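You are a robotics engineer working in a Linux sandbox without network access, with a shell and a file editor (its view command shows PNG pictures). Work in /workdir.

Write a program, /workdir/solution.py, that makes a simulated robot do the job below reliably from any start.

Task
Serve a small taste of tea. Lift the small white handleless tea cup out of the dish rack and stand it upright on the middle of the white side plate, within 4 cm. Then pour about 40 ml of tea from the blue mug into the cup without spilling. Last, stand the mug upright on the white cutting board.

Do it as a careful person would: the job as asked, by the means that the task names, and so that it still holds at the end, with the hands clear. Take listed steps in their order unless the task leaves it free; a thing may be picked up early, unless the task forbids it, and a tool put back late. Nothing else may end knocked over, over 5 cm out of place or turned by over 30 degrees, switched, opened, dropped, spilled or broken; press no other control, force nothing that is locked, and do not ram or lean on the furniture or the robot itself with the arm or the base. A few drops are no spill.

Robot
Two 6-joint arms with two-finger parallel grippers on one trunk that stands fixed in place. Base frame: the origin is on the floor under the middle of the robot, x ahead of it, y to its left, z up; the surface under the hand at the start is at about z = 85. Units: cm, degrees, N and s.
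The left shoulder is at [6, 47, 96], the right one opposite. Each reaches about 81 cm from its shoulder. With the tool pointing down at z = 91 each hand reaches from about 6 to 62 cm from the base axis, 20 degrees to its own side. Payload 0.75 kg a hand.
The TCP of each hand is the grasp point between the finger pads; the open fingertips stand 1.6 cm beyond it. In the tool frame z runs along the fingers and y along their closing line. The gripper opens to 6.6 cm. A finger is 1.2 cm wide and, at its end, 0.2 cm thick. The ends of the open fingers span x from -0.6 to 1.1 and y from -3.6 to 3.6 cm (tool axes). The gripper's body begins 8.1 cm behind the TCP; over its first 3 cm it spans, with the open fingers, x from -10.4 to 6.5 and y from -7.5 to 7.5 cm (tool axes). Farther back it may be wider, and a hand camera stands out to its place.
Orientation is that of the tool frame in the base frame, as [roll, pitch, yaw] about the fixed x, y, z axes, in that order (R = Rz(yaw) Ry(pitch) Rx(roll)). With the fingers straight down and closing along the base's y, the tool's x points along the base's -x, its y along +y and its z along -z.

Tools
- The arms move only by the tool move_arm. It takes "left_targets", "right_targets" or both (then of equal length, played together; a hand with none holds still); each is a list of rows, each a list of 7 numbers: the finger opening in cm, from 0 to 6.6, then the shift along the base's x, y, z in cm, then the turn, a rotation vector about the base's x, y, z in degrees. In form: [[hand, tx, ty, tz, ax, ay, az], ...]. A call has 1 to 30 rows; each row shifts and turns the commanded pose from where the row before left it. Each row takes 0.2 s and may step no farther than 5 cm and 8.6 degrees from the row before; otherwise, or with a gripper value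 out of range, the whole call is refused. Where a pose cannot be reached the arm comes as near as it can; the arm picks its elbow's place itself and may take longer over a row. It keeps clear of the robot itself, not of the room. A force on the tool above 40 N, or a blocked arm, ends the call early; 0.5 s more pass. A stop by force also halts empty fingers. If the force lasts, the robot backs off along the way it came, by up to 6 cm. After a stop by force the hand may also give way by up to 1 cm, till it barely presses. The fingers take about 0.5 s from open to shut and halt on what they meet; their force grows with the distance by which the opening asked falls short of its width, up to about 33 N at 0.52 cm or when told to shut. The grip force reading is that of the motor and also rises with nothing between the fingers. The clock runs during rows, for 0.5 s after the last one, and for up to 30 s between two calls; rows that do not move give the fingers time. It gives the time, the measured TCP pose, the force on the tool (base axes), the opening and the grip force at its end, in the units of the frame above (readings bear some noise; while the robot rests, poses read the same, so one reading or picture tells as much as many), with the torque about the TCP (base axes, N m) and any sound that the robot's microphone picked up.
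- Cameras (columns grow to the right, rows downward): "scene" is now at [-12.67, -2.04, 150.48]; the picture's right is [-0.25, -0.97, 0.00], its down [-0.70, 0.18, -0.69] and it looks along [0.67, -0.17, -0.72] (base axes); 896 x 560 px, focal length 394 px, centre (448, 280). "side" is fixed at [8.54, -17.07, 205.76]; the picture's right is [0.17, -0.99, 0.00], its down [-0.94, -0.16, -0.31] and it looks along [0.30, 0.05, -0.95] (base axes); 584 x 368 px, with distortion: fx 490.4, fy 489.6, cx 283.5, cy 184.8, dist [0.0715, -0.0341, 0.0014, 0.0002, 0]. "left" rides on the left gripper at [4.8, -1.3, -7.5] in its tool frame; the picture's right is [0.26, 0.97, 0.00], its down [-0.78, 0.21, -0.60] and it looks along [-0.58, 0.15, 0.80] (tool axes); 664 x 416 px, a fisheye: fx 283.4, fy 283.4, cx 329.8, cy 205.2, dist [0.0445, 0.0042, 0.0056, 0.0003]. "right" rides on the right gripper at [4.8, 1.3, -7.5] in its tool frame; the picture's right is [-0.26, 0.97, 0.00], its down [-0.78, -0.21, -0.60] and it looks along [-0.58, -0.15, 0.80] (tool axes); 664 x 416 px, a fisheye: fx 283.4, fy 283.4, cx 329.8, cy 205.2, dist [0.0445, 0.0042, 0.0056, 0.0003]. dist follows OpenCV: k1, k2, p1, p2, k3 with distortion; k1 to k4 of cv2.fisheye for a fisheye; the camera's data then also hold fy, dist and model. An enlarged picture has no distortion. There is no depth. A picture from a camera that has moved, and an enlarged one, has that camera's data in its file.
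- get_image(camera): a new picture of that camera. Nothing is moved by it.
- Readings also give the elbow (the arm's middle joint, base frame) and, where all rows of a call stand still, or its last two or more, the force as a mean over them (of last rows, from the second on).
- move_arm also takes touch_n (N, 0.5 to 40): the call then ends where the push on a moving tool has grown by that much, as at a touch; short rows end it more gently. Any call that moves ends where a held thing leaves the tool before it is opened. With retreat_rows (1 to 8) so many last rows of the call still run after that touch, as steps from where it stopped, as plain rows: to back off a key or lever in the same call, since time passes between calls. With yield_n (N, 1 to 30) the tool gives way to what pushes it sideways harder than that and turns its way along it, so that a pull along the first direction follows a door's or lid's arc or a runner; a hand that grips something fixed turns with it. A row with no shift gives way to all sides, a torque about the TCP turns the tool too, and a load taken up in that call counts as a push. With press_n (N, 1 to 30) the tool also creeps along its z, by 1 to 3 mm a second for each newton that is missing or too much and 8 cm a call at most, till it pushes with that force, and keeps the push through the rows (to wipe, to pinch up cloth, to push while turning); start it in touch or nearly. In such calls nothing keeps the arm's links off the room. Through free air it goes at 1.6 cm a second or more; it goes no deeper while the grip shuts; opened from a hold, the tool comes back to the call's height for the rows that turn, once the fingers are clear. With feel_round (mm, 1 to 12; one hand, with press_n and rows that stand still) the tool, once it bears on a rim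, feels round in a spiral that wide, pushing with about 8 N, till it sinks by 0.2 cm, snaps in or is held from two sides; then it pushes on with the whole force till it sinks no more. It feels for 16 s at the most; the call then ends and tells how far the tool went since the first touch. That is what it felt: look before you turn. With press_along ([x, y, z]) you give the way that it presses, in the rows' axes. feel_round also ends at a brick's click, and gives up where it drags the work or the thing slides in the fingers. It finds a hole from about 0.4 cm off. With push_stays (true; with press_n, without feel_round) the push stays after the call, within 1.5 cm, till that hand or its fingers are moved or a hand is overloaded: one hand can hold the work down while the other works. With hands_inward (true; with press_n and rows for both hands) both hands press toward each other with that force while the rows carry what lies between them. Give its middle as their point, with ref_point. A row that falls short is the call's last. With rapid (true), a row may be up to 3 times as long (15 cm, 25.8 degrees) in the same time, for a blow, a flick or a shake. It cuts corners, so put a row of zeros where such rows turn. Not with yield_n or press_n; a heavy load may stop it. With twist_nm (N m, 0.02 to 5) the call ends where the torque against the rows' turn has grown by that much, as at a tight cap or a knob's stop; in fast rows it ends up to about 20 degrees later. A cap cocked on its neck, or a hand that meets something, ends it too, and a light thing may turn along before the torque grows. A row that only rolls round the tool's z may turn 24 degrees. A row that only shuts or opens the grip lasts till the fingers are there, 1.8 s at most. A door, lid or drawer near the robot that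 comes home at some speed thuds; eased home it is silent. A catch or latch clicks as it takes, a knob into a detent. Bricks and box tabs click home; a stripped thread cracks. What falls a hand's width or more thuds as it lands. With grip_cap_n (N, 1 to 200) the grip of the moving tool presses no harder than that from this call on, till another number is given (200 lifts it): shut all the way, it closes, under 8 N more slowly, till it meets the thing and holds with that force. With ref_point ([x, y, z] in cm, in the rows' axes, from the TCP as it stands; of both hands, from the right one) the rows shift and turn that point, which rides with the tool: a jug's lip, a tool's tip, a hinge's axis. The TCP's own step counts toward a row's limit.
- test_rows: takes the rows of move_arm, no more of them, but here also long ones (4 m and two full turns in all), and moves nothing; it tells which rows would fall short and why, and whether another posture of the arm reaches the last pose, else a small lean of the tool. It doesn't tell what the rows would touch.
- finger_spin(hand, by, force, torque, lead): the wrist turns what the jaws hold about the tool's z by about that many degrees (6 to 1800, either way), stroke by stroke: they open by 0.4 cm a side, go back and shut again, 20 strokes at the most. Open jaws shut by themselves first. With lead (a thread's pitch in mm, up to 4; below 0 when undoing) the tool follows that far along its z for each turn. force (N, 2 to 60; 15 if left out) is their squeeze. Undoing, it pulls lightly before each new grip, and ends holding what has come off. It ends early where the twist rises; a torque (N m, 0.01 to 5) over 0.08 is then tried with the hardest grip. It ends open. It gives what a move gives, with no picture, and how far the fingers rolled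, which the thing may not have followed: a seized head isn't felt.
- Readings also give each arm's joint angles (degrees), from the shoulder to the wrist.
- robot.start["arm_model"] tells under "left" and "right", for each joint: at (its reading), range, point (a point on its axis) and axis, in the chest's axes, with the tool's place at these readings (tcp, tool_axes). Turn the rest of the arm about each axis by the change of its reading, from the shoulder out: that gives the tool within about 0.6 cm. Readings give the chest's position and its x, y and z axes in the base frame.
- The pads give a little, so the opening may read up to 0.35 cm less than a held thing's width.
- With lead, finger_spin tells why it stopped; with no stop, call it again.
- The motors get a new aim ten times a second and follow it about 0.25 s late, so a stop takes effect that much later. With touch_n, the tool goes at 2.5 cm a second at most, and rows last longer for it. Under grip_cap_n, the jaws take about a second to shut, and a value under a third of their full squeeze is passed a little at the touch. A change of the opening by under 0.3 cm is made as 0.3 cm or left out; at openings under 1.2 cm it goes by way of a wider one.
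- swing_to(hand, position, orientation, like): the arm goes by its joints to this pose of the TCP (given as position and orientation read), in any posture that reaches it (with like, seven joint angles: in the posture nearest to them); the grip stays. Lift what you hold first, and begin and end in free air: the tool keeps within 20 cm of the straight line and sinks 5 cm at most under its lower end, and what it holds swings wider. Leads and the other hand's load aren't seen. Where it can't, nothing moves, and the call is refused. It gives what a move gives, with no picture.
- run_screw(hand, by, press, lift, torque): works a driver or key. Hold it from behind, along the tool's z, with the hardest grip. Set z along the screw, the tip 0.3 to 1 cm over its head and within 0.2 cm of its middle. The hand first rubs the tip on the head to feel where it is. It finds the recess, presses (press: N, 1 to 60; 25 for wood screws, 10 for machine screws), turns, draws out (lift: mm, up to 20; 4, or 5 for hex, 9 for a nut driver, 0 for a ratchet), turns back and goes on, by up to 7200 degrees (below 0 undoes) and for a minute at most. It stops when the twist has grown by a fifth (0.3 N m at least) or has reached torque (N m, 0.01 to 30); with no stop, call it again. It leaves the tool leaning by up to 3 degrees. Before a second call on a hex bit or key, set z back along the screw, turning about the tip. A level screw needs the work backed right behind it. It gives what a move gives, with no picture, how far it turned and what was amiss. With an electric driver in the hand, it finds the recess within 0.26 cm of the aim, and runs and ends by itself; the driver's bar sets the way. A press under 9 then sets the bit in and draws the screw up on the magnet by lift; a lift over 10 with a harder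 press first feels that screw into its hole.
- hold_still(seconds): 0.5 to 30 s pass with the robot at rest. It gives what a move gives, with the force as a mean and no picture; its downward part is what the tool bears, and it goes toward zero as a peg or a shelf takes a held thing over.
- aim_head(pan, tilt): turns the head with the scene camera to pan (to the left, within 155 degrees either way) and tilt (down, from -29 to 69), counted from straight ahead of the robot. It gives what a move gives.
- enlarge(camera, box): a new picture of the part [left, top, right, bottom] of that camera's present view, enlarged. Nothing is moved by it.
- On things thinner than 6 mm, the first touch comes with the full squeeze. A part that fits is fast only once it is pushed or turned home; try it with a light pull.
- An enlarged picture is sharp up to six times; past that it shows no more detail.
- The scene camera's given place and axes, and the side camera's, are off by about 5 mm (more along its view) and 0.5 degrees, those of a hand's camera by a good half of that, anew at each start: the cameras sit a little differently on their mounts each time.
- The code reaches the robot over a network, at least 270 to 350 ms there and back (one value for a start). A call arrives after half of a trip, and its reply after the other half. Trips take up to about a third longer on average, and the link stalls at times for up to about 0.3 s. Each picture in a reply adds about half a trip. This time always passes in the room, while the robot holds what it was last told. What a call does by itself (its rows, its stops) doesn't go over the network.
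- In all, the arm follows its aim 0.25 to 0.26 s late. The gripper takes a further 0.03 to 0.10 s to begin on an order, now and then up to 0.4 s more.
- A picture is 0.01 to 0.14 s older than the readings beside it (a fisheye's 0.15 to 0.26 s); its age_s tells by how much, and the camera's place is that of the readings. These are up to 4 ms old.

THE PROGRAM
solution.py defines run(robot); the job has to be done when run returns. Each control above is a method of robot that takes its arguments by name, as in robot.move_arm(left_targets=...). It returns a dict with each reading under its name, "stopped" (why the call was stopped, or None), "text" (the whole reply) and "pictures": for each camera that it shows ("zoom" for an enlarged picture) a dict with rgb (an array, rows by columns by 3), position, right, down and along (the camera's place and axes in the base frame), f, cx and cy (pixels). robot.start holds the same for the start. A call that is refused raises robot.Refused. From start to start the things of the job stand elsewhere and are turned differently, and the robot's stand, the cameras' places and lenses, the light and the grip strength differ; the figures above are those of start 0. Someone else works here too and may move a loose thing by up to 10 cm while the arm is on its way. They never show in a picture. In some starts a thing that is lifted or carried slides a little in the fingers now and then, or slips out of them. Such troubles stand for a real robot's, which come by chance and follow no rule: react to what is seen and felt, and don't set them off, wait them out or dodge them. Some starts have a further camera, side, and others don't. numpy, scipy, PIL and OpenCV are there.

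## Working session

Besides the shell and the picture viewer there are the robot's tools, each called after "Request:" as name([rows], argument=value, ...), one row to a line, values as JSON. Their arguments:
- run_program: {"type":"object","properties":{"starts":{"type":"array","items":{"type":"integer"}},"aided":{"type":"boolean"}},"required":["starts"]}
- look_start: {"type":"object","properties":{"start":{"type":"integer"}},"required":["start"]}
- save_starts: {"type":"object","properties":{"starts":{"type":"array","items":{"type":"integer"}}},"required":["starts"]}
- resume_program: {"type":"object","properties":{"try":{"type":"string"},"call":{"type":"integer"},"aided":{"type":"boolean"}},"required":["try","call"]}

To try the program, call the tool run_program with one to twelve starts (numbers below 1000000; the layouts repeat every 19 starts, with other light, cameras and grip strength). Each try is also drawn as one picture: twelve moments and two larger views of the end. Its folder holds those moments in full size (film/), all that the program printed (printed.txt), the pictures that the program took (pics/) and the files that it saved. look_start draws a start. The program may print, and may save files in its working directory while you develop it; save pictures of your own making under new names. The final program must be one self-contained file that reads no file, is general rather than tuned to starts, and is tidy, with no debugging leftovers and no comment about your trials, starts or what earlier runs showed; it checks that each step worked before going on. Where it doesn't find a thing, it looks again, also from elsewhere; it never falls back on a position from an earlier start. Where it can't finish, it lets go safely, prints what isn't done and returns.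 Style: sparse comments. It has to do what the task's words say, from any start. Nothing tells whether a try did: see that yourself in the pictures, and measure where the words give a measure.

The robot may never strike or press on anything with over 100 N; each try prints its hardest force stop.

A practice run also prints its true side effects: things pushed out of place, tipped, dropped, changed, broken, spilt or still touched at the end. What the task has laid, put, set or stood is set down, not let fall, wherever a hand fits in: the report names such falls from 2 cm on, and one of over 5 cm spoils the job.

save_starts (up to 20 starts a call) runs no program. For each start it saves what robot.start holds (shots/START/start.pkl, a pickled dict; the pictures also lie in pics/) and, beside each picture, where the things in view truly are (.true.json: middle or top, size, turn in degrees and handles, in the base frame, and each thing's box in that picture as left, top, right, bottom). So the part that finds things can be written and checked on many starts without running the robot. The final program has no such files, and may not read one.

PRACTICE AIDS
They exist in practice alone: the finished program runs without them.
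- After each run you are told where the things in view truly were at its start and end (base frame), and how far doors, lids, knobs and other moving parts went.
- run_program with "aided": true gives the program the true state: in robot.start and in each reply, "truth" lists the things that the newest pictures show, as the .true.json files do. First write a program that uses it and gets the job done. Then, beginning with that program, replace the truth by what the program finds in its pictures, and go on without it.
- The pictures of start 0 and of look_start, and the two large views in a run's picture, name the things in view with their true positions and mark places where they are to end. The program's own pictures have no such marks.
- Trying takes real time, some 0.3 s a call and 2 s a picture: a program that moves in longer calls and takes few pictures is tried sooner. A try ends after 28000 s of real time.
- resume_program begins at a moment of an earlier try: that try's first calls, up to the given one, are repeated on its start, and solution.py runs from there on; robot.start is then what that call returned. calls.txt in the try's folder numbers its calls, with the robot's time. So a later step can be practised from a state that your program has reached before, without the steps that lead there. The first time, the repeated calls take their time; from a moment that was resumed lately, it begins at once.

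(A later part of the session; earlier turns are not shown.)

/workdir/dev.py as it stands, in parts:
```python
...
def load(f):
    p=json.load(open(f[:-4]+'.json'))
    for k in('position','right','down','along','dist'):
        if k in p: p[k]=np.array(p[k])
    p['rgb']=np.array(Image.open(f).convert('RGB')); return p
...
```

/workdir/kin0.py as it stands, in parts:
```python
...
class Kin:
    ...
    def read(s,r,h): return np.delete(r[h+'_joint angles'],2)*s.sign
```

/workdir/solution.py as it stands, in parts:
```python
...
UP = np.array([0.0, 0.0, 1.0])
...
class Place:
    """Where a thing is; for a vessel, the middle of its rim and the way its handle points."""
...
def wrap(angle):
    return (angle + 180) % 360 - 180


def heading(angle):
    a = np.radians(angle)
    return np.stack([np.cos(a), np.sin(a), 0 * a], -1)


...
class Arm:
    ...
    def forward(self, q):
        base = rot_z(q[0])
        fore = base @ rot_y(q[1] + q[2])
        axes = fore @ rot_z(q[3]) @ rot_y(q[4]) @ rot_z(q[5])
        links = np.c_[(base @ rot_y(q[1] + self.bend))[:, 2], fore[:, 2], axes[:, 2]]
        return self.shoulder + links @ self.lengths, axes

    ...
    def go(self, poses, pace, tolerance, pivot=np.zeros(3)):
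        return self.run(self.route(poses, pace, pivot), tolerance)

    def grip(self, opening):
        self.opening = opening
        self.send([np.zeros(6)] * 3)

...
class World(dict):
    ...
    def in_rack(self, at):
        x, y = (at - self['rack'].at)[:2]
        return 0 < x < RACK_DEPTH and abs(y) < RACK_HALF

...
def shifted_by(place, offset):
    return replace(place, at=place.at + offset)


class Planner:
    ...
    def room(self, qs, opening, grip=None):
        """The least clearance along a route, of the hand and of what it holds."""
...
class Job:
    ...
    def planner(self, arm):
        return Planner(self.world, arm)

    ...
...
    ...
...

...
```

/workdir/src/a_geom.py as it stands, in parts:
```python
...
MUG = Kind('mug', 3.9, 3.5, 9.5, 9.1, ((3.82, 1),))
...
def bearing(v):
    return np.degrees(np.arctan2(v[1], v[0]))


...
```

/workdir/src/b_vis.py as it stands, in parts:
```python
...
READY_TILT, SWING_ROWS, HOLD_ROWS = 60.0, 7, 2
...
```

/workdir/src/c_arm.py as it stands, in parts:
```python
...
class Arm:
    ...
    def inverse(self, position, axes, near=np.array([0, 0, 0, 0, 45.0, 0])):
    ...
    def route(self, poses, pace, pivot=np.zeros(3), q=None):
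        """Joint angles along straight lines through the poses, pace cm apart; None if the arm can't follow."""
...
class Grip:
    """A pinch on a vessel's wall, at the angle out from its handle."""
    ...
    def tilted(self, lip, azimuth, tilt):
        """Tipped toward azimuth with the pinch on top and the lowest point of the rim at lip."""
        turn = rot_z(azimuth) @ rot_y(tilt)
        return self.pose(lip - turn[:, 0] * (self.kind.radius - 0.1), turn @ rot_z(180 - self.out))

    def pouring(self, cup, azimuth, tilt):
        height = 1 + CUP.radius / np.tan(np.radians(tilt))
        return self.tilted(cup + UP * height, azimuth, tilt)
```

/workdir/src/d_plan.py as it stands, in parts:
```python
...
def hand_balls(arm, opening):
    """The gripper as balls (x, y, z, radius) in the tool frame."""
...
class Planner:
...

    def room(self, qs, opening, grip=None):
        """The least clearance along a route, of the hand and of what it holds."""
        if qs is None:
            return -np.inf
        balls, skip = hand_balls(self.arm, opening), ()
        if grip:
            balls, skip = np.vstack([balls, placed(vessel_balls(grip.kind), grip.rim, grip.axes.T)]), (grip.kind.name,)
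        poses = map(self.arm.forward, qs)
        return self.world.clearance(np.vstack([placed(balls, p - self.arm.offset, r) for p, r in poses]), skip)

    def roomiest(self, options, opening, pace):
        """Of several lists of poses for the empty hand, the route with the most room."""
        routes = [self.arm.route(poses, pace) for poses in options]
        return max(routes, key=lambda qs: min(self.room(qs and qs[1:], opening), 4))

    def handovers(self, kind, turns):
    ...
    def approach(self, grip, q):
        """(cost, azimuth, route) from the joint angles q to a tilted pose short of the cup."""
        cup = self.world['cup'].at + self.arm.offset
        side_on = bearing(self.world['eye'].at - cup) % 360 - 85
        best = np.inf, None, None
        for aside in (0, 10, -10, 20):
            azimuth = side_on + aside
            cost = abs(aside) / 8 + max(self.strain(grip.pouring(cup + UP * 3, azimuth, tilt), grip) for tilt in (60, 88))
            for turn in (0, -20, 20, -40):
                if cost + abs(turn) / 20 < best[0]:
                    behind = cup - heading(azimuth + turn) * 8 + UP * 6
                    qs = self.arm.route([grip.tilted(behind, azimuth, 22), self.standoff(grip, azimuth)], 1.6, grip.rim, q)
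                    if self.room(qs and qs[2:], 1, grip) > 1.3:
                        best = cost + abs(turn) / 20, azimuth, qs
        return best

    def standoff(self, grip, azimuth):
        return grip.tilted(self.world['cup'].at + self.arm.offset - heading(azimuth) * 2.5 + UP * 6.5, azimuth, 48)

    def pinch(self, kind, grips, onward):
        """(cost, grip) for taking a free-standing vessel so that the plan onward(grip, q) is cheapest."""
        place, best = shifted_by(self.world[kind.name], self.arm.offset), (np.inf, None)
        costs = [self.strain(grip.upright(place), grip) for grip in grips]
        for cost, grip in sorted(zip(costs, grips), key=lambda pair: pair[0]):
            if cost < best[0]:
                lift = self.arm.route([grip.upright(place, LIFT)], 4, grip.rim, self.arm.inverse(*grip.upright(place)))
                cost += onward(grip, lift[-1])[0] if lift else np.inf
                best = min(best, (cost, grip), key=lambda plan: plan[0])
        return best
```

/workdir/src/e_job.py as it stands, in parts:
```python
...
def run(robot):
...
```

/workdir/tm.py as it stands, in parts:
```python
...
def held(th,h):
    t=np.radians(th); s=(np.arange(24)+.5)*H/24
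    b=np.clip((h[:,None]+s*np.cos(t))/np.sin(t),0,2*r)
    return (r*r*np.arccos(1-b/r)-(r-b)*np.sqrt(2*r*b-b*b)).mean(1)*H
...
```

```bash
            score, at, _ = search_outline(self.zoom(centre, 22), centre, span, [circles(CUP.edges)], 0.1, 0.12, 0.15)
            log('   cup search', round(score, 2), at) #D
            if score > 0.3 and (found := self.examine(CUP, at, 1.2)):
                return found
        return None

    def locate_mug(self):
        score, place = find_mug(self.view)
        found = score > 0.4 and self.examine(MUG, place.at, 1.5)
        if found:
            self.world['mug'].yaw = find_handle(*found)
            tea, seen = read_tea(found[0], MUG, found[1])
            self.in_mug = tea if seen else self.in_mug
            log('   mug', self.world['mug'], 'tea', round(tea, 1), seen) #D
        return found

    def locate_furnishings(self):
        """Update the plate, board and rack where they show; gives the names of those that don't."""
        missing = []
        for name, find, least in (('plate', find_plate, 0.5), ('board', find_board, 0.5), ('rack', find_rack, 0.45)):
            score, place = find(self.view)
            log('  ', name, round(score, 2), place) #D
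            if score > least:
                self.world[name] = place
            else:
                missing.append(name)
        return missing

    def survey(self):
        for arm in self.arms:
            self.park(arm)
        for pan, tilt in HEAD_VIEWS:
            self.robot.aim_head(pan=pan, tilt=tilt)
            self.glance()
            missing = self.locate_furnishings()
            if not missing:
                mug, cup = self.locate_mug(), self.locate_cup()
                missing = [name for name, found in (('mug', mug), ('cup', cup)) if not found]
            if not missing:
                if self.in_cup:
                    self.read_cup(*cup)
                return
        raise Setback('not found: ' + ', '.join(missing))

    def read_cup(self, pic, rim):
        tea, seen = read_tea(pic, CUP, rim)
        log('   cup holds', round(tea, 1), seen) #D
        self.in_cup = tea if seen else min(self.in_cup, tea)
        return seen

    def sight(self, arm, kind):
        """Find the vessel with the hand's camera and correct the arm's frame by it."""
        place = self.world[kind.name]
        rim, normal, quality = fit_vessel(arm.picture(), kind, place.at + arm.offset, UP, 3, 2, 5)
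        log('   sight', kind.name, rim - place.at, normal * 57.3, round(quality, 2)) #D
        if quality < 0.5 or angle_between(normal, UP) > 14:
            raise Setback(f'the {kind.name} is not where it was')
        rim = arm.position + align(normal, UP) @ (rim - arm.position)
        before, arm.offset = arm.offset, rim - place.at
        log('   offset', arm.offset) #D
        if apart(before, arm.offset) > 2.6:
            arm.offset = (before + arm.offset) / 2
            raise Setback(f'the {kind.name} has shifted')
        return shifted_by(place, arm.offset)

    # ---- moving

    def park(self, arm):
        home = arm.shoulder + [19, 1.5 * arm.hand, 16]
        if norm(arm.position - home) < 5:
            return
        pose, here = (home, Grip(CUP, 90).axes), arm.position
        ways = [[pose]]
        if 'cup' in self.world and 'mug' in self.world:
            back = unit((home - here) * [1, 1, 0])
            ways = [[(here + UP * max(0, COUNTER + z - here[2]) + back * d, arm.axes), pose]
                    for z, d in ((18, 3), (22, 6), (18, 0), (14, 6))]
            arm.run(self.planner(arm).roomiest(ways, arm.opening, 3.5), 4)
        else:
            arm.go(ways[0], 3.5, 4)

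    def reach(self, arm, pose, lead):
        """Bring the open hand to the pose by way of a point lead away from it."""
        position, axes = pose
        back = unit((arm.shoulder - position) * [1, 1, 0])
        ways = [[(position + lead + back * d + UP * h, axes), pose] for d, h in ((0, 0), (6, 2), (14, 4))]
        arm.opening = 6.6
        arm.run(self.planner(arm).roomiest(ways, arm.opening, 3), 0.8)

    def clasp(self, arm, grip, pose, lead):
        arm.opening = grip.opening
        arm.go([(pose[0] + lead, pose[1])], 1.2, 0.25)
        miss = arm.go([pose], 0.7, 0.25)
        if miss[2] < -1:
            raise Setback(f'the fingers did not get down over the wall of the {grip.kind.name}')
        arm.grip(0)
        arm.leaning[:] = 0
        self.held = arm, grip
        log('   gap', arm.gap) #D

    def check_held(self, arm, grip):
        if grip.lean:
            holding = 0.2 < arm.gap < 1.6
        else:
            centre, normal = arm.position + arm.axes @ grip.rim, arm.axes @ grip.axes[2]
            rim, found, quality = fit_vessel(arm.picture(), grip.kind, centre, normal, 1.2, 1, 6)
            log('   held', (rim - centre) @ arm.axes, found @ arm.axes * 57.3, round(quality, 2), arm.gap) #D
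            holding = quality > 0.25 or (grip.kind is MUG and arm.gap > 0.25)
        if not holding:
            self.held = None
            raise Setback(f'the {grip.kind.name} is not in the hand')

    def take(self, arm, grip):
        place = shifted_by(self.world[grip.kind.name], arm.offset)
        self.reach(arm, grip.upright(place, 6), UP * 4)
        place = self.sight(arm, grip.kind)
        self.clasp(arm, grip, grip.upright(place), UP * 4.4)
        arm.go([grip.upright(place, LIFT)], 0.6, 0.5, grip.rim)
        self.check_held(arm, grip)

    def take_from_rack(self):
        """Reach in at a slant between the tiers, pinch the cup's side and draw it out over the rail."""
        arm, slant, inward = self.right, 42, heading(0)

        def slanted(place):
            for lean in range(42, 53):
                grip = Grip(CUP, slant + 90, 1, lean)
                if arm.stretch(*grip.upright(place)) < Arm.REACH:
                    return grip
            raise Setback('the cup is too deep in the rack')
        place = shifted_by(self.world['cup'], arm.offset)
        look = place.at + UP * 4.5 - heading(slant) * 4, slanted(place).axes
        self.reach(arm, look, UP * 2 - inward * 10)
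        place = self.sight(arm, CUP)
        grip = slanted(place)
        self.clasp(arm, grip, grip.upright(place), UP * 3.5 - heading(slant) * 1.2)
        lift = RACK_RAIL - RACK_SHELF + 0.6
        arm.go([grip.upright(place, lift)], 0.8, 0.25, grip.rim)
        self.check_held(arm, grip)
        out = self.world['cup'].at[0] - self.world['rack'].at[0] + CUP.radius + 2
        arm.go([grip.upright(shifted_by(place, -inward * out), lift + 0.3)], 1, 1, grip.rim)
        self.check_held(arm, grip)
        return grip

    def goals(self, arm, kind, final=True):
        """Where this arm may stand the vessel, as (cost, place): its final place, or one for the other arm."""
        other = self.planner(self.right if arm is self.left else self.left)
        if not final:
            return self.planner(self.left).handovers(MUG, (-105, -90, -75, 75, 90, 105))
        support = self.world['plate' if kind is CUP else 'board'].at
        at = np.r_[support[:2], self.world.rim_height(kind, support)]
        short = unit((arm.shoulder - at) * [1, 1, 0])
        options = [(2 * d, Place(at + short * d, yaw)) for d in (0, 1) for yaw in range(0, 360, 10 if kind is CUP else 30)]
        if kind is CUP:
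            return options + [(cost, replace(place, yaw=yaw)) for cost, place in other.handovers(CUP, (0,))[:60]
                              for yaw in range(0, 360, 15)]
        return options + other.handovers(MUG, (-150, -110, -70, 70, 110, 150, 180))

    def put(self, arm, grip, final=True):
        """Carry the vessel to its goal, see that nothing has moved meanwhile, and set it down."""
        for _ in range(4):
            cost, goal, qs = self.planner(arm).carry(grip, self.goals(arm, grip.kind, final), arm.joints)
            log('carry', grip, round(cost, 1), goal) #D
            arm.run(qs, 0.4)
            before = dict(self.world)
            self.glance()
            self.locate_furnishings()
            if all(apart(before[name].at, self.world[name].at) < 1.5 for name in ('plate', 'board')):
                break
        self.check_held(arm, grip)
        if not arm.lower(4.5):
            raise Setback(f'the {grip.kind.name} met nothing to stand on')
        self.world[grip.kind.name] = goal
        self.release(arm, grip)

    def release(self, arm, grip):
        arm.grip(grip.opening)
        arm.leaning[:] = 0
        self.held = None
        back = unit(arm.axes[:, 2] * [1, 1, 0]) * -1.5 if grip.lean else 0
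        arm.go([(arm.position + UP * 6 + back, arm.axes)], 1, 1.5)

    def transfer(self, kind, grips, final=True):
        plans = []
        for arm in self.arms:
            planner, goals = self.planner(arm), self.goals(arm, kind, final)
            plans.append((*planner.pinch(kind, grips, lambda grip, q: planner.carry(grip, goals, q)), arm))
        cost, grip, arm = min(plans, key=lambda plan: plan[0])
        log('transfer', [(round(p[0], 1), p[1] and (p[1].out, p[1].flip)) for p in plans]) #D
        if not grip:
            raise Setback(f'no way to move the {kind.name}')
        self.take(arm, grip)
        self.put(arm, grip, final)

    # ---- pouring

    def measure_lip(self, arm, grip):
        """The mug's lip relative to the cup's rim, and its tilt, from the head's camera and the hand's."""
        found = self.examine(CUP, self.world['cup'].at, 2)
        if not found:
            raise Setback('the cup is not where it was')
        cup, hand_pic = self.world['cup'].at, arm.picture()
        rim, normal = arm.position + arm.axes @ grip.rim, arm.axes @ grip.axes[2]
        held, held_normal, quality = fit_vessel(hand_pic, MUG, rim, normal, 1.2, 1, 6)
        log('   held', (held - rim) @ arm.axes, held_normal @ arm.axes * 57.3, round(quality, 2), arm.gap, 'tilt read', round(angle_between(normal, UP), 1), 'hand', round(angle_between(held_normal, UP), 1)) #D
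        if quality > 0.3:
            rim, normal = held, held_normal
        # Each estimate of mug minus cup, with its weights
        estimates = [(rim - arm.offset - cup, np.eye(3) / 1.0 ** 2)]
        below, _, quality = fit_rim(hand_pic, whiteness(hand_pic), cup + arm.offset, UP, CUP.edges[1:], 2, 1.5, 4)
        log('   by arm', estimates[0][0], 'by hand cam', rim - below, round(quality, 2)) #D
        if quality > 0.25:
            estimates.append((rim - below - UP * 0.8, np.diag([0.5, 0.5, 1.0]) @ np.diag([8, 8, 1.0])))
        pic = self.zoom(cup + UP * 4, 9)

        def fused():
            return np.linalg.solve(sum(w for _, w in estimates), sum(w @ d for d, w in estimates))
        fits = [fit_vessel(pic, MUG, cup + fused(), rot_z(turn) @ normal, 2, 0.7, 5) for turn in (0, -4, 4)]
        seen, seen_normal, quality = max(fits, key=lambda fit: fit[2])
        for f in fits: log('   by head', f[0] - cup, 'tilt', round(angle_between(f[1], UP), 1), 'az', round(bearing(f[1]), 1), round(f[2], 2)) #D
        if quality > 0.35:
            view = unit(seen - pic['position'])
            estimates.append((seen - cup, 25 * np.eye(3) - 24 * np.outer(view, view)))
            normal = seen_normal
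        downhill = unit(normal * normal[2] - UP)
        return fused() + downhill * (MUG.radius - 0.1), angle_between(normal, UP)

    def pour(self, grip):
        arm = self.left
        self.take(arm, grip)
        planner = self.planner(arm)
        _, azimuth, qs = planner.approach(grip, arm.joints)
        arm.run(qs, 0.6)
        for _ in range(3):
            before = self.world['cup'].at
            self.glance()
            self.locate_furnishings()
            if not self.locate_cup():
                raise Setback('the cup is out of sight')
            if apart(before, self.world['cup'].at) < 1.5:
                break
            arm.go([planner.standoff(grip, azimuth)], 1.2, 0.6, grip.rim)
        if self.cup_miss() > 3.3:
            raise Setback('the cup is off the middle of the plate')

        spout = UP * (1 + CUP.radius / np.tan(np.radians(READY_TILT)))
        shift, tilt = arm.offset + UP * 1.2, READY_TILT
        lag = 0.0
        for _ in range(5):
            for _ in range(4):
                arm.go([grip.pouring(self.world['cup'].at + shift, azimuth, READY_TILT)], 0.8, 0.3, grip.rim)
                lip, tilt = self.measure_lip(arm, grip)
                miss = spout - lip
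                log('lip miss', miss, 'tilt', round(tilt, 1)) #D
                if norm(miss[:2]) < 0.5 and -0.7 < miss[2] < 0.4:
                    break
                shift = shift + miss
            else:
                raise Setback('the lip would not line up with the cup')
            wanted = SERVING - self.in_cup if self.in_cup > 0.4 * SERVING else 0.78 * SERVING - self.in_cup
            peak = dose_peak(self.in_mug, wanted) + lag
            cup, before = self.world['cup'].at + shift, self.in_cup
            self.in_cup += wanted
            arm.trace([grip.pouring(cup, azimuth, t)
                       for t in [READY_TILT, *dose_tilts(READY_TILT, peak - tilt + READY_TILT)]])
            arm.send([np.zeros(6)] * 12)
            found = self.examine(CUP, self.world['cup'].at, 1)
            if not found:
                raise Setback('the cup is out of sight')
            self.read_cup(*found)
            poured = max(self.in_cup - before, 0.5)
            log('DOSE tea', round(self.in_mug, 1), 'wanted', round(wanted, 1), 'peak', round(peak, 1), 'tilt', round(tilt, 1), 'poured', round(poured, 1), 'total', round(self.in_cup, 1), 'lag', round(peak - dose_peak(self.in_mug, poured), 1)) #D
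            lag = peak - dose_peak(self.in_mug, poured)
            self.in_mug -= poured
            if self.served():
                break
        behind = self.world['cup'].at + arm.offset - heading(azimuth) * 8 + UP * 6
        arm.go([planner.standoff(grip, azimuth), grip.tilted(behind, azimuth, 22)], 1.2, 1, grip.rim)
        self.put(arm, grip)

    # ---- order of work

    def cup_miss(self):
        return apart(self.world['cup'].at, self.world['plate'].at)

    def served(self):
        return self.in_cup > SERVING - 4

    def remaining(self):
        known = all(name in self.world for name in ('cup', 'mug', 'plate', 'board'))
        steps = (('the cup on the middle of the plate', known and self.cup_miss() < (3.3 if self.in_cup else 2.5)),
                 ('the tea in the cup', self.served()),
                 ('the mug on the board', known and self.world.on_board(self.world['mug'].at, MUG.radius + 1.5)))
        return [step for step, done in steps if not done]

    def advance(self):
        step = self.remaining()[0]
        log('STEP', step) #D
        if 'plate' in step:
            if self.world.in_rack(self.world['cup'].at):
                self.put(self.right, self.take_from_rack())
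            else:
                self.transfer(CUP, CUP_GRIPS)
        elif 'tea' in step:
            planner = self.planner(self.left)
            cost, grip = planner.pinch(MUG, POUR_GRIPS, planner.approach)
            log('pour plan', round(cost, 1), grip) #D
            if grip and self.in_mug:
                self.pour(grip)
            else:
                self.transfer(MUG, MUG_GRIPS, final=False)
        else:
            self.transfer(MUG, MUG_GRIPS)

    def let_go(self):
        raise NotImplementedError


def run(robot):
    job = Job(robot)
    for _ in range(10):
        try:
            job.survey()
            if not job.remaining():
                print(f'Done: about {job.in_cup:.0f} ml in the cup.')
                return
            job.advance()
        except (Setback, robot.Refused) as setback:
            print('Setback:', setback)
            if job.held: return #D
    print('Not done:', ', '.join(job.remaining()))
E
cd .. && python3 - <<'E'
s=open('src/b_vis.py').read()
s=s.replace("""    places = grid(np.arange(42, 62, 0.5), np.arange(-20, 20, 0.5), COUNTER).reshape(-1, 3)
    found = []
    for yaw in np.arange(-15, 16, 3.0):
        pale, dark = (sample(bright, project(pic, places[:, None] + np.array(part) @ rot_z(yaw).T))
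                      for part in (legs + rail, beside + under))
        score = np.minimum(pale, np.median(pale, 1, keepdims=True)).mean(1) - dark.mean(1)
        found.append((score.max(), Place(places[score.argmax()], yaw)))
    return max(found, key=lambda f: f[0])
""","""    places = grid(np.arange(42, 62, 0.25), np.arange(-20, 20, 0.25), COUNTER).reshape(-1, 3)
    pale, dark = (sample(bright, project(pic, places[:, None] + part)) for part in (legs + rail, beside + under))
    usual = np.median(pale, 1, keepdims=True)
    score = np.minimum(pale, usual).mean(1) - np.minimum(dark, usual).mean(1)
    return score.max(), Place(places[score.argmax()])
""")
open('src/b_vis.py','w').write(s)
E
cat > build.py <<'E'
import sys,glob
src=''.join(open(f).read() for f in sorted(glob.glob('/workdir/src/[a-e]_*.py')))
if len(sys.argv)>1 and sys.argv[1]=='final':
    src=''.join(l for l in src.splitlines(True) if not l.rstrip().endswith('#D'))
else:
    src+='''
np.set_printoptions(precision=2,suppress=True,linewidth=200)
def log(*a): print(*a)
'''
    if len(sys.argv)>1: src+=open(sys.argv[1]).read()
open('/workdir/solution.py','w').write(src)
E
python3 build.py && python3 -c "import solution" && python3 tv1.py | cut -c1-100
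```

```text
0 plate 1.00 [ 0.  -0.6] board 0.97 [0.4 0.2] -1 rack 0.91 [-0.5 -1. ] 0.0 mug 0.88 [ 0.5 -0.1] [ 0.
1 plate 1.00 [-1.1  0.1] board 1.00 [-1.5  1. ] 0 rack 0.97 [-1.8 -0.2] 0.0 mug 0.76 [-0.9  0.5] [-1
2 plate 1.00 [ 0.2 -0.3] board 0.93 [0.  0.1] 1 rack 0.75 [-0.5 -1. ] 0.0 mug 0.89 [ 0.1 -0.2] [-0. 
3 plate 1.00 [0.  0.7] board 1.00 [-0.1  1.6] 2 rack 0.90 [-0.5  0.3] 0.0 mug 0.87 [0.2 1.3] [-0.   
4 plate 1.00 [0.6 0.4] board 0.92 [ 0.5 -0.3] -2 rack 0.96 [ 0.2 -0.5] 0.0 mug 0.88 [ 0.8 -0.2] [ 0.
5 plate 1.00 [-0.2  0.7] board 0.93 [0.5 0.1] 3 rack 0.90 [-0.2  0. ] 0.0 mug 0.90 [0.1 0.4] [-0.5  
6 plate 1.00 [0.1 0.1] board 0.98 [1.  0.7] 0 rack 0.97 [-0.2 -0.2] 0.0 mug 0.85 [0.7 0.2] [ 0.7  0.
7 plate 1.00 [1. 0.] board 0.93 [ 0.7 -0.6] -1 rack 0.74 [ 0.5 -1.2] 0.0 mug 0.86 [ 0.6 -0.5] [ 0.5 
8 plate 1.00 [0.3 0.6] board 0.83 [ 0.6 -0.2] 2 rack 0.91 [ 0.  -0.5] 0.0 mug 0.90 [0.3 0.2] [-0.1 -
9 plate 1.00 [-0.  -0.2] board 0.89 [ 0.5 -0.1] 2 rack 0.71 [-0.5 -1.2] 0.0 mug 0.88 [-0.1 -0.4] [-0
10 plate 1.00 [-0.3 -0.2] board 0.98 [-0.8  0.4] -1 rack 0.84 [-1.2 -1. ] 0.0 mug 0.88 [-0.3  0.1] [
11 plate 1.00 [-1.2 -0.4] board 0.89 [-0.7  0.7] -1 rack 0.89 [-2.  -0.5] 0.0 mug 0.91 [-1.3  0.4] [
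```

```bash
cd /workdir; cat > dry.py <<'E'
import sys,pickle,json,time
import numpy as np
import solution as S
from solution import *
VERB='-v' in sys.argv
S.log=(lambda *a:print('     ',*a)) if VERB else (lambda *a:None)
def layout(i):
    s=pickle.load(open(f'shots/{i}/start.pkl','rb')); T={}
    for c in s['pictures']:
        for t in json.load(open(f'shots/{i}/pics/000_{c}.true.json'))['things']: T.setdefault(t['name'],t)
    m=np.array(T['mug']['centre'])-1.9*heading(T['mug']['yaw']); m[2]=94.5
    c=np.array(T['small tea cup']['centre']); c[2]=96.7
    W=dict(mug=Place(m,T['mug']['yaw']),cup=Place(c),plate=Place(np.r_[T['side plate']['centre'][:2],87]),board=Place(np.array(T['board']['top']),T['board']['yaw']),rack=Place(np.array([51.5,c[1]+3.3,85])),eye=Place(np.array([-12.5,0,150.5])))
    s.pop('pictures'); return s,W
class R:
    Refused=ZeroDivisionError
def setq(a,q):
    P,A=a.forward(q); a.reading=dict(a.reading); a.reading[a.side+'_joint angles']=np.insert(q*a.signs,2,0); a.reading[a.side+'_position']=P
    a.reading[a.side+'_orientation']=Rotation.from_matrix(A).as_euler('xyz',degrees=True); a.reading[a.side+'_opening']=.5
ROWS=[0]; JOB=[None]; WORST=[]
def follow(a,qs):
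    ROWS[0]+=len(qs); j=JOB[0]
    if len(qs)>9 and not(j.held and j.world.in_rack(a.position)) and not j.world.in_rack(a.forward(qs[-1])[0]):
        WORST.append(round(j.planner(a).room(qs[3:-2],a.opening,j.held and j.held[1]),1))
    setq(a,qs[-1])
Arm.follow=follow; Arm.send=lambda a,rows:None; Arm.trace=lambda a,p:None
def lower(a,most): a.go([(a.position-UP*2,a.axes)],1,1); return True
Arm.lower=lower
class J(Job):
    def survey(s):
        for a in s.arms: s.park(a)
        s.world.update(s.W); s.W={}; s.in_mug=s.in_mug or 70
    def glance(s): pass
    def locate_furnishings(s): return []
    def locate_cup(s): return True
    def examine(s,*a): return 1,1
    def read_cup(s,*a): s.in_cup=40
    def sight(s,arm,kind): return shifted_by(s.world[kind.name],arm.offset)
    def check_held(s,*a): pass
    def measure_lip(s,arm,grip): return UP*2.79,60
    def release(s,arm,grip):
        g=s.world[grip.kind.name]; s.story.append(f'{arm.side[0]}:{grip.kind.name}({grip.out},{grip.flip}{",L%d"%grip.lean if grip.lean else ""})->{g.at[0]:.0f},{g.at[1]:.0f}@{wrap(g.yaw):.0f}'); Job.release(s,arm,grip)
args=[a for a in sys.argv[1:] if a[0]!='-']
jit=[a for a in sys.argv if a.startswith('-j')]
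rng=np.random.default_rng(int(jit[0][2:]) if jit else 0)
for i in map(int,args) if args else range(19):
    R.start,W=layout(i); j=J(R); j.W=W; j.story=[]; JOB[0]=j; ROWS[0]=0; WORST.clear(); t=time.time()
    if jit:
        e=rng.uniform(-1,1,3)*[1.5,1,0]
        for k in W: W[k].at=W[k].at+e
        for a in j.arms: a.offset=-e+rng.uniform(-1,1,3)*[.8,.8,.8]
    try:
        for k in range(8):
            j.survey()
            if not j.remaining(): break
            j.advance()
    except Setback as e: j.story.append(f'SETBACK {e}')
    print(i,' '.join(j.story),'rows',ROWS[0],'room',min(WORST,default=0),f'{time.time()-t:.0f}s',j.remaining() or '')
E
python3 dry.py
```

```text
Traceback (most recent call last):
  File "/workdir/dry.py", line 47, in <module>
    R.start,W=layout(i); j=J(R); j.W=W; j.story=[]; JOB[0]=j; ROWS[0]=0; WORST.clear(); t=time.time()
              ~~~~~~^^^
  File "/workdir/dry.py", line 13, in layout
    W=dict(mug=Place(m,T['mug']['yaw']),cup=Place(c),plate=Place(np.r_[T['side plate']['centre'][:2],87]),board=Place(np.array(T['board']['top']),T['board']['yaw']),rack=Place(np.array([51.5,c[1]+3.3,85])),eye=Place(np.array([-12.5,0,150.5])))
                                                                       ~~~~~~~~~~~~~~~^^^^^^^^^^
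KeyError: 'centre'
```

```bash
cd /workdir; sed -i "s/T\['side plate'\]\['centre'\]/T['side plate']['top']/" dry.py; python3 dry.py
```

```text
Traceback (most recent call last):
  File "/workdir/dry.py", line 56, in <module>
    j.advance()
    ~~~~~~~~~^^
  File "/workdir/solution.py", line 1122, in advance
    self.transfer(MUG, MUG_GRIPS)
    ~~~~~~~~~~~~~^^^^^^^^^^^^^^^^
  File "/workdir/solution.py", line 996, in transfer
    plans.append((*planner.pinch(kind, grips, lambda grip, q: planner.carry(grip, goals, q)), arm))
                   ~~~~~~~~~~~~~^^^^^^^^^^^^^^^^^^^^^^^^^^^^^^^^^^^^^^^^^^^^^^^^^^^^^^^^^^^^
  File "/workdir/solution.py", line 752, in pinch
    cost += onward(grip, lift[-1])[0] if lift else np.inf
            ~~~~~~^^^^^^^^^^^^^^^^
  File "/workdir/solution.py", line 996, in <lambda>
    plans.append((*planner.pinch(kind, grips, lambda grip, q: planner.carry(grip, goals, q)), arm))
                                                              ~~~~~~~~~~~~~^^^^^^^^^^^^^^^^
  File "/workdir/solution.py", line 720, in carry
    if self.room(qs and qs[2:], 1, grip) > 1.2:
       ~~~~~~~~~^^^^^^^^^^^^^^^^^^^^^^^^
  File "/workdir/solution.py", line 681, in room
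    return self.world.clearance(np.vstack([placed(balls, p - self.arm.offset, r) for p, r in poses]), skip)
                                ~~~~~~~~~^^^^^^^^^^^^^^^^^^^^^^^^^^^^^^^^^^^^^^^^^^^^^^^^^^^^^^^^^^^
ValueError: need at least one array to concatenate
```

```bash
cd /workdir; python3 - <<'E'
import re
s=open('src/d_plan.py').read()
s=s.replace('''        """The least clearance along a route, of the hand and of what it holds."""
        if qs is None:''','''        """The least clearance of the hand and of what it holds along a route, once under way."""
        if not qs:''').replace("map(self.arm.forward, qs)","map(self.arm.forward, qs[1:] or qs)").replace("qs and qs[1:]","qs").replace("qs and qs[2:]","qs")
open('src/d_plan.py','w').write(s)
E
python3 build.py; python3 dry.py
```

```text
0 r:cup(132,1,L42)->35,9@20 r:mug(-126,-1)->30,-7@-171 l:mug(-75,-1)->30,-7@169 r:mug(148,-1)->38,-40@120 rows 449 room 2.1 4s 
1 r:cup(132,1,L42)->38,15@30 r:mug(60,-1)->30,-1@-168 l:mug(-90,-1)->30,0@-47 r:mug(-60,-1)->37,-31@-90 rows 410 room 1.2 5s 
2 r:cup(132,1,L42)->38,12@20 r:mug(148,-1)->30,-4@-169 l:mug(-75,-1)->30,-4@170 r:mug(-60,1)->40,-46@120 rows 451 room 1.3 5s 
3 r:cup(132,1,L42)->36,11@20 r:mug(104,1)->30,-4@11 l:mug(105,-1)->30,-6@29 r:mug(-60,-1)->42,-44@-30 rows 439 room 1.5 4s 
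4 r:cup(132,1,L42)->30,10@-15 l:cup(210,-1)->36,24@0 SETBACK a pose is out of reach for the left arm rows 264 room 0.3 3s ['the mug on the board']
5 r:cup(132,1,L42)->30,6@-15 l:cup(240,-1)->35,21@0 l:mug(-120,-1)->30,4@34 r:mug(-148,1)->38,-40@-30 rows 404 room 1.3 5s Traceback (most recent call last):
  File "/workdir/dry.py", line 54, in <module>
    j.survey()
    ~~~~~~~~^^
  File "/workdir/dry.py", line 31, in survey
    for a in s.arms: s.park(a)
                     ~~~~~~^^^
  File "/workdir/solution.py", line 889, in park
    arm.go(ways[0], 3.5, 4)
    ~~~~~~^^^^^^^^^^^^^^^^^
  File "/workdir/solution.py", line 520, in go
    return self.run(self.route(poses, pace, pivot), tolerance)
           ~~~~~~~~^^^^^^^^^^^^^^^^^^^^^^^^^^^^^^^^^^^^^^^^^^^
  File "/workdir/solution.py", line 505, in run
    self.follow(qs)
    ~~~~~~~~~~~^^^^
  File "/workdir/dry.py", line 23, in follow
    if len(qs)>9 and not(j.held and j.world.in_rack(a.position)) and not j.world.in_rack(a.forward(qs[-1])[0]):
                                                                         ~~~~~~~~~~~~~~~^^^^^^^^^^^^^^^^^^^^^^
  File "/workdir/solution.py", line 637, in in_rack
    x, y = (at - self['rack'].at)[:2]
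                 ~~~~^^^^^^^^
KeyError: 'rack'
```

```bash
cd /workdir; python3 - <<'E'
s=open('src/d_plan.py').read()
s=s.replace('''    def roomiest(self, options, opening, pace):
        """Of several lists of poses for the empty hand, the route with the most room."""
        routes = [self.arm.route(poses, pace) for poses in options]
        return max(routes, key=lambda qs: min(self.room(qs, opening), 4))
''','''    def roomiest(self, options, pace, grip=None):
        """Of several lists of poses, the first route with ample room, else the one with the most."""
        routes = [self.arm.route(poses, pace, grip.rim if grip else np.zeros(3)) for poses in options]
        return max(routes, key=lambda qs: min(self.room(qs, self.arm.opening, grip), 3))
''')
s=s.replace('''            for turn in (0, -20, 20, -40):
                if cost + abs(turn) / 20 < best[0]:
                    behind = cup - heading(azimuth + turn) * 8 + UP * 6
                    qs = self.arm.route([grip.tilted(behind, azimuth, 22), self.standoff(grip, azimuth)], 1.6, grip.rim, q)
                    if self.room(qs, 1, grip) > 1.3:
                        best = cost + abs(turn) / 20, azimuth, qs
        return best
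''','''            for index, behind in enumerate(self.behind(grip, azimuth)):
                if cost + index / 2 < best[0]:
                    qs = self.arm.route([behind, self.standoff(grip, azimuth)], 1.6, grip.rim, q)
                    if self.room(qs, 1, grip) > 1.3:
                        best = cost + index / 2, azimuth, qs
        return best

    def behind(self, grip, azimuth):
        """Poses beside the cup in which the mug can turn between carrying and pouring."""
        cup = self.world['cup'].at + self.arm.offset
        return [grip.tilted(cup - heading(azimuth + turn) * 8 + UP * height, azimuth, 22)
                for turn in (0, -25, 25, -50) for height in (6, 8)]
''')
open('src/d_plan.py','w').write(s)
s=open('src/e_job.py').read()
s=s.replace("roomiest(ways, arm.opening, ","roomiest(ways, ")
s=s.replace('''        behind = self.world['cup'].at + arm.offset - heading(azimuth) * 8 + UP * 6
        arm.go([planner.standoff(grip, azimuth), grip.tilted(behind, azimuth, 22)], 1.2, 1, grip.rim)
''','''        ways = [[planner.standoff(grip, azimuth), behind] for behind in planner.behind(grip, azimuth)]
        arm.run(planner.roomiest(ways, 1.2, grip), 1)
''')
open('src/e_job.py','w').write(s)
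s=open('dry.py').read()
s=s.replace("if len(qs)>9 and","if len(qs)>9 and 'rack' in j.world and").replace("    except Setback as e: j.story.append(f'SETBACK {e}')","    except Setback as e:\n        import traceback; j.story.append(f'SETBACK {e} '+str([(f.name,f.lineno) for f in traceback.extract_tb(e.__traceback__)][2:]))")
s=s.replace("WORST.append(round(j.planner(a).room(qs[3:-2],a.opening,j.held and j.held[1]),1))","WORST.append((float(round(j.planner(a).room(qs[1:-2],a.opening,j.held and j.held[1]),1)),sys._getframe(2).f_code.co_name,sys._getframe(3).f_code.co_name,len(j.story)))")
open('dry.py','w').write(s)
E
python3 build.py; python3 dry.py
```

```text
0 r:cup(132,1,L42)->35,9@20 r:mug(-126,-1)->30,-7@-171 l:mug(-75,-1)->30,-7@169 r:mug(148,-1)->38,-40@120 rows 449 room (2.1, 'put', 'advance', 0) 4s 
1 r:cup(132,1,L42)->38,15@30 r:mug(60,-1)->30,-1@-168 l:mug(-90,-1)->30,0@-47 r:mug(-60,-1)->37,-31@-90 rows 410 room (1.2, 'put', 'advance', 0) 5s 
2 r:cup(132,1,L42)->38,12@20 r:mug(148,-1)->30,-4@-169 l:mug(-75,-1)->30,-4@170 r:mug(-60,1)->40,-46@120 rows 459 room (1.5, 'pour', 'advance', 2) 5s 
3 r:cup(132,1,L42)->36,11@20 r:mug(104,1)->30,-4@11 l:mug(105,-1)->30,-6@29 r:mug(-60,-1)->42,-44@-30 rows 439 room (1.5, 'pour', 'advance', 2) 4s 
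4 r:cup(132,1,L42)->30,10@-15 l:cup(210,-1)->36,24@0 l:mug(-120,-1)->30,0@-47 r:mug(-126,1)->40,-37@-90 rows 400 room (1.5, 'put', 'transfer', 1) 6s 
5 r:cup(132,1,L42)->30,6@-15 l:cup(240,-1)->35,21@0 l:mug(-120,-1)->30,0@-47 r:mug(-126,1)->38,-40@-90 rows 407 room (1.5, 'put', 'transfer', 1) 5s 
6 r:cup(132,1,L42)->36,15@30 r:mug(-60,1)->30,-1@-138 l:mug(-90,-1)->30,-1@-48 r:mug(-148,1)->41,-42@-90 rows 420 room (1.4, 'put', 'advance', 0) 6s 
7 r:cup(132,1,L42)->37,17@30 r:mug(126,1)->30,-1@42 l:mug(75,-1)->30,0@133 r:mug(104,-1)->41,-34@90 rows 419 room (1.6, 'pour', 'advance', 2) 7s 
8 r:cup(132,1,L42)->30,0@15 l:cup(60,1)->35,23@40 l:mug(-120,-1)->30,0@-47 r:mug(-126,1)->47,-40@-90 rows 441 room (1.5, 'put', 'transfer', 1) 9s 
9 r:cup(132,1,L42)->39,16@30 r:mug(-60,1)->30,-1@-138 SETBACK a pose is out of reach for the left arm [('pour', 1092), ('run', 504)] rows 263 room (1.7, 'pour', 'advance', 2) 4s ['the mug on the board']
10 r:cup(132,1,L42)->37,14@20 r:mug(126,1)->30,-2@11 l:mug(105,-1)->30,-2@-9 r:mug(-148,1)->42,-41@-60 rows 465 room (1.4, 'pour', 'advance', 2) 5s 
11 r:cup(132,1,L42)->30,11@0 l:cup(180,-1)->37,25@20 l:mug(-60,-1)->30,4@-46 r:mug(-60,-1)->35,-34@-90 rows 429 room (1.6, 'put', 'transfer', 1) 6s 
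12 r:cup(132,1,L42)->40,11@20 r:mug(-60,-1)->30,-4@11 l:mug(105,-1)->30,-2@-9 r:mug(-60,-1)->36,-39@-60 rows 442 room (1.7, 'pour', 'advance', 2) 5s 
13 r:cup(132,1,L42)->30,4@15 l:cup(210,-1)->39,19@30 r:mug(104,-1)->30,0@-167 SETBACK a pose is out of reach for the left arm [('pour', 1065), ('go', 520), ('run', 504)] rows 345 room (1.3, 'pour', 'advance', 3) 9s ['the tea in the cup', 'the mug on the board']
14 r:cup(132,1,L42)->37,17@30 r:mug(104,-1)->30,0@-167 l:mug(-75,-1)->30,2@-47 r:mug(-60,-1)->41,-47@-120 rows 418 room (2.0, 'put', 'advance', 0) 7s 
15 r:cup(132,1,L46)->30,0@15 l:cup(90,1)->37,22@40 r:mug(60,1)->30,0@-167 l:mug(-90,-1)->30,2@-47 r:mug(-82,1)->40,-36@-90 rows 527 room (1.5, 'pour', 'advance', 3) 14s 
16 r:cup(132,1,L42)->36,11@20 r:mug(-60,1)->30,-4@-154 l:mug(-105,-1)->30,-4@-50 r:mug(-60,-1)->37,-34@-90 rows 415 room (1.9, 'pour', 'advance', 2) 4s 
17 r:cup(132,1,L42)->30,0@15 l:cup(180,-1)->39,25@40 r:mug(148,1)->30,0@43 l:mug(75,-1)->30,0@133 r:mug(60,1)->40,-36@90 rows 494 room (1.5, 'put', 'transfer', 1) 18s 
18 r:cup(132,1,L42)->38,14@30 r:mug(126,1)->30,-2@26 l:mug(90,-1)->30,-2@31 r:mug(-82,-1)->44,-39@-30 rows 435 room (2.0, 'pour', 'advance', 2) 6s 
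```

```bash
cd /workdir; python3 dry.py 9 13 -v | grep -A6 "pour plan" | cut -c1-170; python3 - <<'E'
import sys; sys.argv=['x','99']
src=open('dry.py').read().split('args=[')[0]; exec(src)
for i in (0,9,12,13,11,17):
    R.start,W=layout(i); a=Arm(R,'left'); g=Grip(MUG,-90,-1); c=np.r_[W['plate'].at[:2],92.6]; az=bearing(W['eye'].at-c)%360-85
    q=np.array([0,0,0,0,45.,0]); print(i,c,round(az))
    for t in (22,48,60,70,80,88):
        q=a.inverse(*g.pouring(c,az,max(t,1)) if t>50 else g.tilted(c-heading(az)*(8 if t<30 else 2.5)+UP*6,az,t),q); print('   ',t,q if q is None else q.round())
        if q is None: q=np.array([0,0,0,0,45.,0])
E
```

```text
      pour plan inf None
      transfer [(inf, None), (np.float64(21.2), (-60, 1))]
      right at [ 40.11 -13.01  98.3 ] miss [0. 0. 0.] corr 0 q [45 25 69  0 86  1] gap 0.5 t 0.0
      right at [ 40.11 -13.01  96.7 ] miss [0. 0. 0.] corr 0 q [45 26 72  0 83  1] gap 0.5 t 0.0
      right at [ 40.11 -13.01  92.3 ] miss [0. 0. 0.] corr 0 q [45 27 77  0 75  1] gap 0.5 t 0.0
         gap 0.5
      right at [ 40.11 -13.01  96.3 ] miss [0. 0. 0.] corr 0 q [45 26 72  0 82  1] gap 0.5 t 0.0
--
      pour plan 5.7 Grip(kind=Kind(name='mug', radius=3.9, inner=3.5, height=9.5, depth=9.1, edges=((3.82, 1),)), out=-60, flip=-1, lean=0.0)
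      left at [27.03  0.13 98.3 ] miss [0. 0. 0.] corr 0 q [-66  33  56   0  91  42] gap 0.5 t 0.0
      left at [27.03  0.13 96.7 ] miss [0. 0. 0.] corr 0 q [-66  33  59   0  88  42] gap 0.5 t 0.0
      left at [27.03  0.13 92.3 ] miss [0. 0. 0.] corr 0 q [-66  34  66   0  80  42] gap 0.5 t 0.0
         gap 0.5
      left at [27.03  0.13 96.3 ] miss [0. 0. 0.] corr 0 q [-66  33  60   0  87  42] gap 0.5 t 0.0
      left at [ 44.94   9.26 103.16] miss [0. 0. 0.] corr 0 q [-43   9  97  -8  27 -79] gap 0.5 t 0.0
--
      pour plan inf None
      transfer [(inf, None), (np.float64(21.4), (104, -1))]
      right at [ 36.01 -11.    98.3 ] miss [0. 0. 0.] corr 0 q [50 23 73  0 84 74] gap 0.5 t 0.0
      right at [ 36.01 -11.    96.7 ] miss [0. 0. 0.] corr 0 q [50 23 76  0 81 74] gap 0.5 t 0.0
      right at [ 36.01 -11.    92.3 ] miss [0. 0. 0.] corr 0 q [50 25 81  0 74 74] gap 0.5 t 0.0
         gap 0.5
      right at [ 36.01 -11.    96.3 ] miss [0. 0. 0.] corr 0 q [50 23 76  0 80 74] gap 0.5 t 0.0
--
      pour plan 5.8 Grip(kind=Kind(name='mug', radius=3.9, inner=3.5, height=9.5, depth=9.1, edges=((3.82, 1),)), out=-60, flip=-1, lean=0.0)
      left at [28.02  3.18 98.3 ] miss [0. 0. 0.] corr 0 q [-63  27  66   0  87  74] gap 0.5 t 0.0
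      left at [28.02  3.18 96.7 ] miss [0. 0. 0.] corr 0 q [-63  28  68   0  84  74] gap 0.5 t 0.0
      left at [28.02  3.18 92.3 ] miss [0. 0. 0.] corr 0 q [-63  29  74   0  76  74] gap 0.5 t 0.0
         gap 0.5
      left at [28.02  3.18 96.3 ] miss [0. 0. 0.] corr 0 q [-63  28  69   0  83  74] gap 0.5 t 0.0
      left at [ 45.36  12.36 103.16] miss [0. 0. 0.] corr 0 q [-40   6 101  -9  25 -79] gap 0.5 t 0.0
0 [35.   9.1 92.6] 106
    22 [-56.  47.  32.  -7.  80. -72.]
    48 [-50.  15.  90. -33.  35. -45.]
    60 [-46.   9. 109. -78.  25.   2.]
    70 [ -44.    8.  116. -111.   30.   35.]
    80 [ -42.   10.  122. -129.   42.   54.]
    88 [ -41.   12.  126. -138.   54.   63.]
9 [38.8 16.  92.6] 112
    22 [-47.  37.  50.  -8.  72. -68.]
    48 [-40.  10.  96. -37.  35. -39.]
    60 [-35.   5. 114. -80.  28.   6.]
    70 [ -33.    5.  121. -108.   34.   35.]
    80 [ -31.    6.  127. -125.   46.   53.]
    88 [ -30.    9.  131. -133.   58.   62.]
12 [40.4 10.7 92.6] 106
    22 None
    48 [-43.  20.  82. -36.  40. -40.]
    60 [-39.  14. 102. -74.  31.   0.]
    70 [ -37.   13.  109. -101.   35.   28.]
    80 [ -35.   14.  115. -120.   45.   47.]
    88 [ -34.   16.  119. -129.   56.   57.]
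13 [38.9 18.8 92.6] 115
    22 [-44.  32.  59.  -8.  69. -68.]
    48 [-37.   7. 101. -38.  34. -37.]
    60 [-32.   2. 118. -82.  28.   9.]
    70 [ -30.    2.  125. -109.   35.   36.]
    80 [ -27.    4.  131. -125.   47.   54.]
    88 [ -26.    7.  134. -133.   59.   63.]
11 [37.2 24.9 92.6] 122
    22 [-39.  21.  77.  -8.  62. -68.]
    48 [-31.  -2. 112. -40.  32. -36.]
    60 [-26.  -7. 129. -85.  28.  12.]
    70 [ -23.   -7.  135. -111.   36.   39.]
    80 [ -20.   -5.  141. -126.   49.   56.]
    88 [ -18.   -1.  145. -133.   62.   64.]
17 [39.  25.2 92.6] 121
    22 [-38.  23.  73.  -9.  63. -66.]
    48 [-29.   0. 109. -41.  34. -33.]
    60 [-24.  -4. 125. -83.  30.  12.]
    70 [ -21.   -4.  132. -108.   38.   37.]
    80 [ -18.   -2.  138. -123.   50.   54.]
    88 [ -16.    2.  141. -130.   62.   62.]
```

```bash
cd /workdir; python3 - <<'E'
s=open('src/d_plan.py').read()
a=s.index("        best = np.inf, None, None\n        for aside"); b=s.index("    def pinch(")
s=s[:a]+'''        best = np.inf, None, None
        for aside in (0, -8, 8, -16, 16):
            azimuth = side_on + aside
            tilting = [grip.pouring(cup + UP, azimuth, tilt) for tilt in (READY_TILT, 75, 90)]
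            for index, behind in enumerate(self.behind(grip, azimuth)):
                cost = abs(aside) / 8 + index / 4
                qs = cost < best[0] and self.arm.route([behind, self.standoff(grip, azimuth)], 1.6, grip.rim, q)
                tipping = qs and self.arm.route(tilting, 0.6, grip.rim, qs[-1])
                if tipping and np.abs(np.diff(tipping, axis=0)).max() < 12:  # clear of the wrist's dead point
                    room = min(self.room(qs, 1, grip), self.room(tipping, 1, skip=('cup', 'mug')))
                    cost += max(0, 2.5 - room) * 2
                    if room > 1.2 and cost < best[0]:
                        best = cost, azimuth, qs
        return best

    def behind(self, grip, azimuth):
        """Poses beside the cup in which the mug can turn between carrying and pouring."""
        cup = self.world['cup'].at + self.arm.offset
        return [grip.tilted(cup - heading(azimuth + turn) * 8 + UP * height, azimuth, 22)
                for turn in (-25, -50, 0, -75) for height in (6, 8)]

    def standoff(self, grip, azimuth):
        lip = self.world['cup'].at + self.arm.offset - heading(azimuth - 50) * 2.5 + UP * 6
        return grip.tilted(lip, azimuth, 52)

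'''+s[b:]
s=s.replace("def room(self, qs, opening, grip=None):","def room(self, qs, opening, grip=None, skip=()):").replace("balls, skip = hand_balls(self.arm, opening), ()","balls = hand_balls(self.arm, opening)")
open('src/d_plan.py','w').write(s)
E
python3 build.py; (python3 dry.py > /tmp/d0 &  python3 dry.py -j1 > /tmp/d1; wait); cat /tmp/d0; grep -c . /tmp/d1; grep "SETB\|\['" /tmp/d1
```

```text
0 r:cup(132,1,L42)->35,9@20 r:mug(-126,-1)->30,-7@-171 l:mug(-75,-1)->30,-7@169 r:mug(148,-1)->38,-40@120 rows 445 room (2.1, 'put', 'advance', 0) 4s 
1 r:cup(132,1,L42)->38,15@30 r:mug(60,-1)->30,-1@-168 l:mug(-60,-1)->30,-1@172 r:mug(60,1)->37,-31@150 rows 445 room (1.2, 'put', 'advance', 0) 5s 
2 r:cup(132,1,L42)->38,12@20 r:mug(148,-1)->30,-4@-169 l:mug(-75,-1)->30,-4@170 r:mug(-60,1)->40,-46@120 rows 452 room (2.1, 'put', 'advance', 0) 5s 
3 r:cup(132,1,L42)->36,11@20 r:mug(104,1)->30,-4@11 l:mug(105,-1)->30,-6@29 r:mug(-60,-1)->42,-44@-30 rows 432 room (1.6, 'put', 'advance', 0) 5s 
4 r:cup(132,1,L42)->30,10@-15 l:cup(210,-1)->36,24@0 l:mug(-120,-1)->30,0@-47 r:mug(-126,1)->40,-37@-90 rows 401 room (1.5, 'put', 'transfer', 1) 6s 
5 r:cup(132,1,L42)->30,6@-15 l:cup(240,-1)->35,21@0 l:mug(-120,-1)->30,0@-47 r:mug(-126,1)->38,-40@-90 rows 404 room (1.5, 'put', 'transfer', 1) 5s 
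6 r:cup(132,1,L42)->36,15@30 r:mug(-60,1)->30,-1@-138 l:mug(-60,-1)->30,-1@172 r:mug(60,1)->41,-42@120 rows 447 room (1.4, 'put', 'advance', 0) 6s 
7 r:cup(132,1,L42)->37,17@30 r:mug(126,1)->30,-1@42 l:mug(75,-1)->30,0@133 r:mug(104,-1)->41,-34@90 rows 420 room (2.1, 'put', 'advance', 0) 6s 
8 r:cup(132,1,L42)->30,0@15 l:cup(60,1)->35,23@40 l:mug(-120,-1)->30,0@-47 r:mug(-126,1)->47,-40@-90 rows 438 room (1.5, 'put', 'transfer', 1) 9s 
9 r:cup(132,1,L42)->39,16@30 r:mug(-60,1)->30,-1@-138 l:mug(-60,-1)->30,0@173 r:mug(82,-1)->40,-41@120 rows 430 room (2.1, 'put', 'advance', 0) 6s 
10 r:cup(132,1,L42)->37,14@20 r:mug(126,1)->30,-2@11 l:mug(105,-1)->30,-2@-9 r:mug(-148,1)->42,-41@-60 rows 457 room (2.1, 'put', 'advance', 0) 5s 
11 r:cup(132,1,L42)->30,11@0 l:cup(180,-1)->37,25@20 l:mug(-60,-1)->30,4@-46 r:mug(-60,-1)->35,-34@-90 rows 434 room (1.6, 'put', 'transfer', 1) 6s 
12 r:cup(132,1,L42)->40,11@20 r:mug(-60,-1)->30,-4@11 l:mug(105,-1)->30,-2@-9 r:mug(-60,-1)->36,-39@-60 rows 442 room (2.3, 'put', 'advance', 0) 7s 
13 r:cup(132,1,L42)->30,4@15 l:cup(210,-1)->39,19@30 r:mug(104,-1)->30,0@-167 l:mug(-60,-1)->30,4@-46 r:mug(-60,-1)->38,-34@-90 rows 478 room (1.5, 'put', 'transfer', 1) 11s 
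14 r:cup(132,1,L42)->37,17@30 r:mug(104,-1)->30,0@-167 l:mug(-60,-1)->30,2@-47 r:mug(-60,-1)->41,-47@-120 rows 411 room (2.0, 'put', 'advance', 0) 7s 
15 r:cup(132,1,L46)->30,0@15 l:cup(90,1)->37,22@40 r:mug(60,1)->30,0@-167 l:mug(-60,-1)->30,4@-46 r:mug(-82,1)->40,-36@-90 rows 511 room (1.5, 'put', 'transfer', 1) 15s 
16 r:cup(132,1,L42)->36,11@20 r:mug(-60,1)->30,-4@-154 l:mug(-90,-1)->30,-4@170 r:mug(-170,-1)->37,-34@120 rows 440 room (2.2, 'put', 'advance', 0) 5s 
17 r:cup(132,1,L42)->30,0@15 l:cup(180,-1)->39,25@40 r:mug(148,1)->30,0@43 l:mug(90,-1)->30,2@133 r:mug(82,1)->40,-36@90 rows 492 room (1.5, 'put', 'transfer', 1) 18s 
18 r:cup(132,1,L42)->38,14@30 r:mug(126,1)->30,-2@26 l:mug(90,-1)->30,-2@31 r:mug(-82,-1)->44,-39@-30 rows 436 room (2.0, 'put', 'transfer', 3) 6s 
19
```

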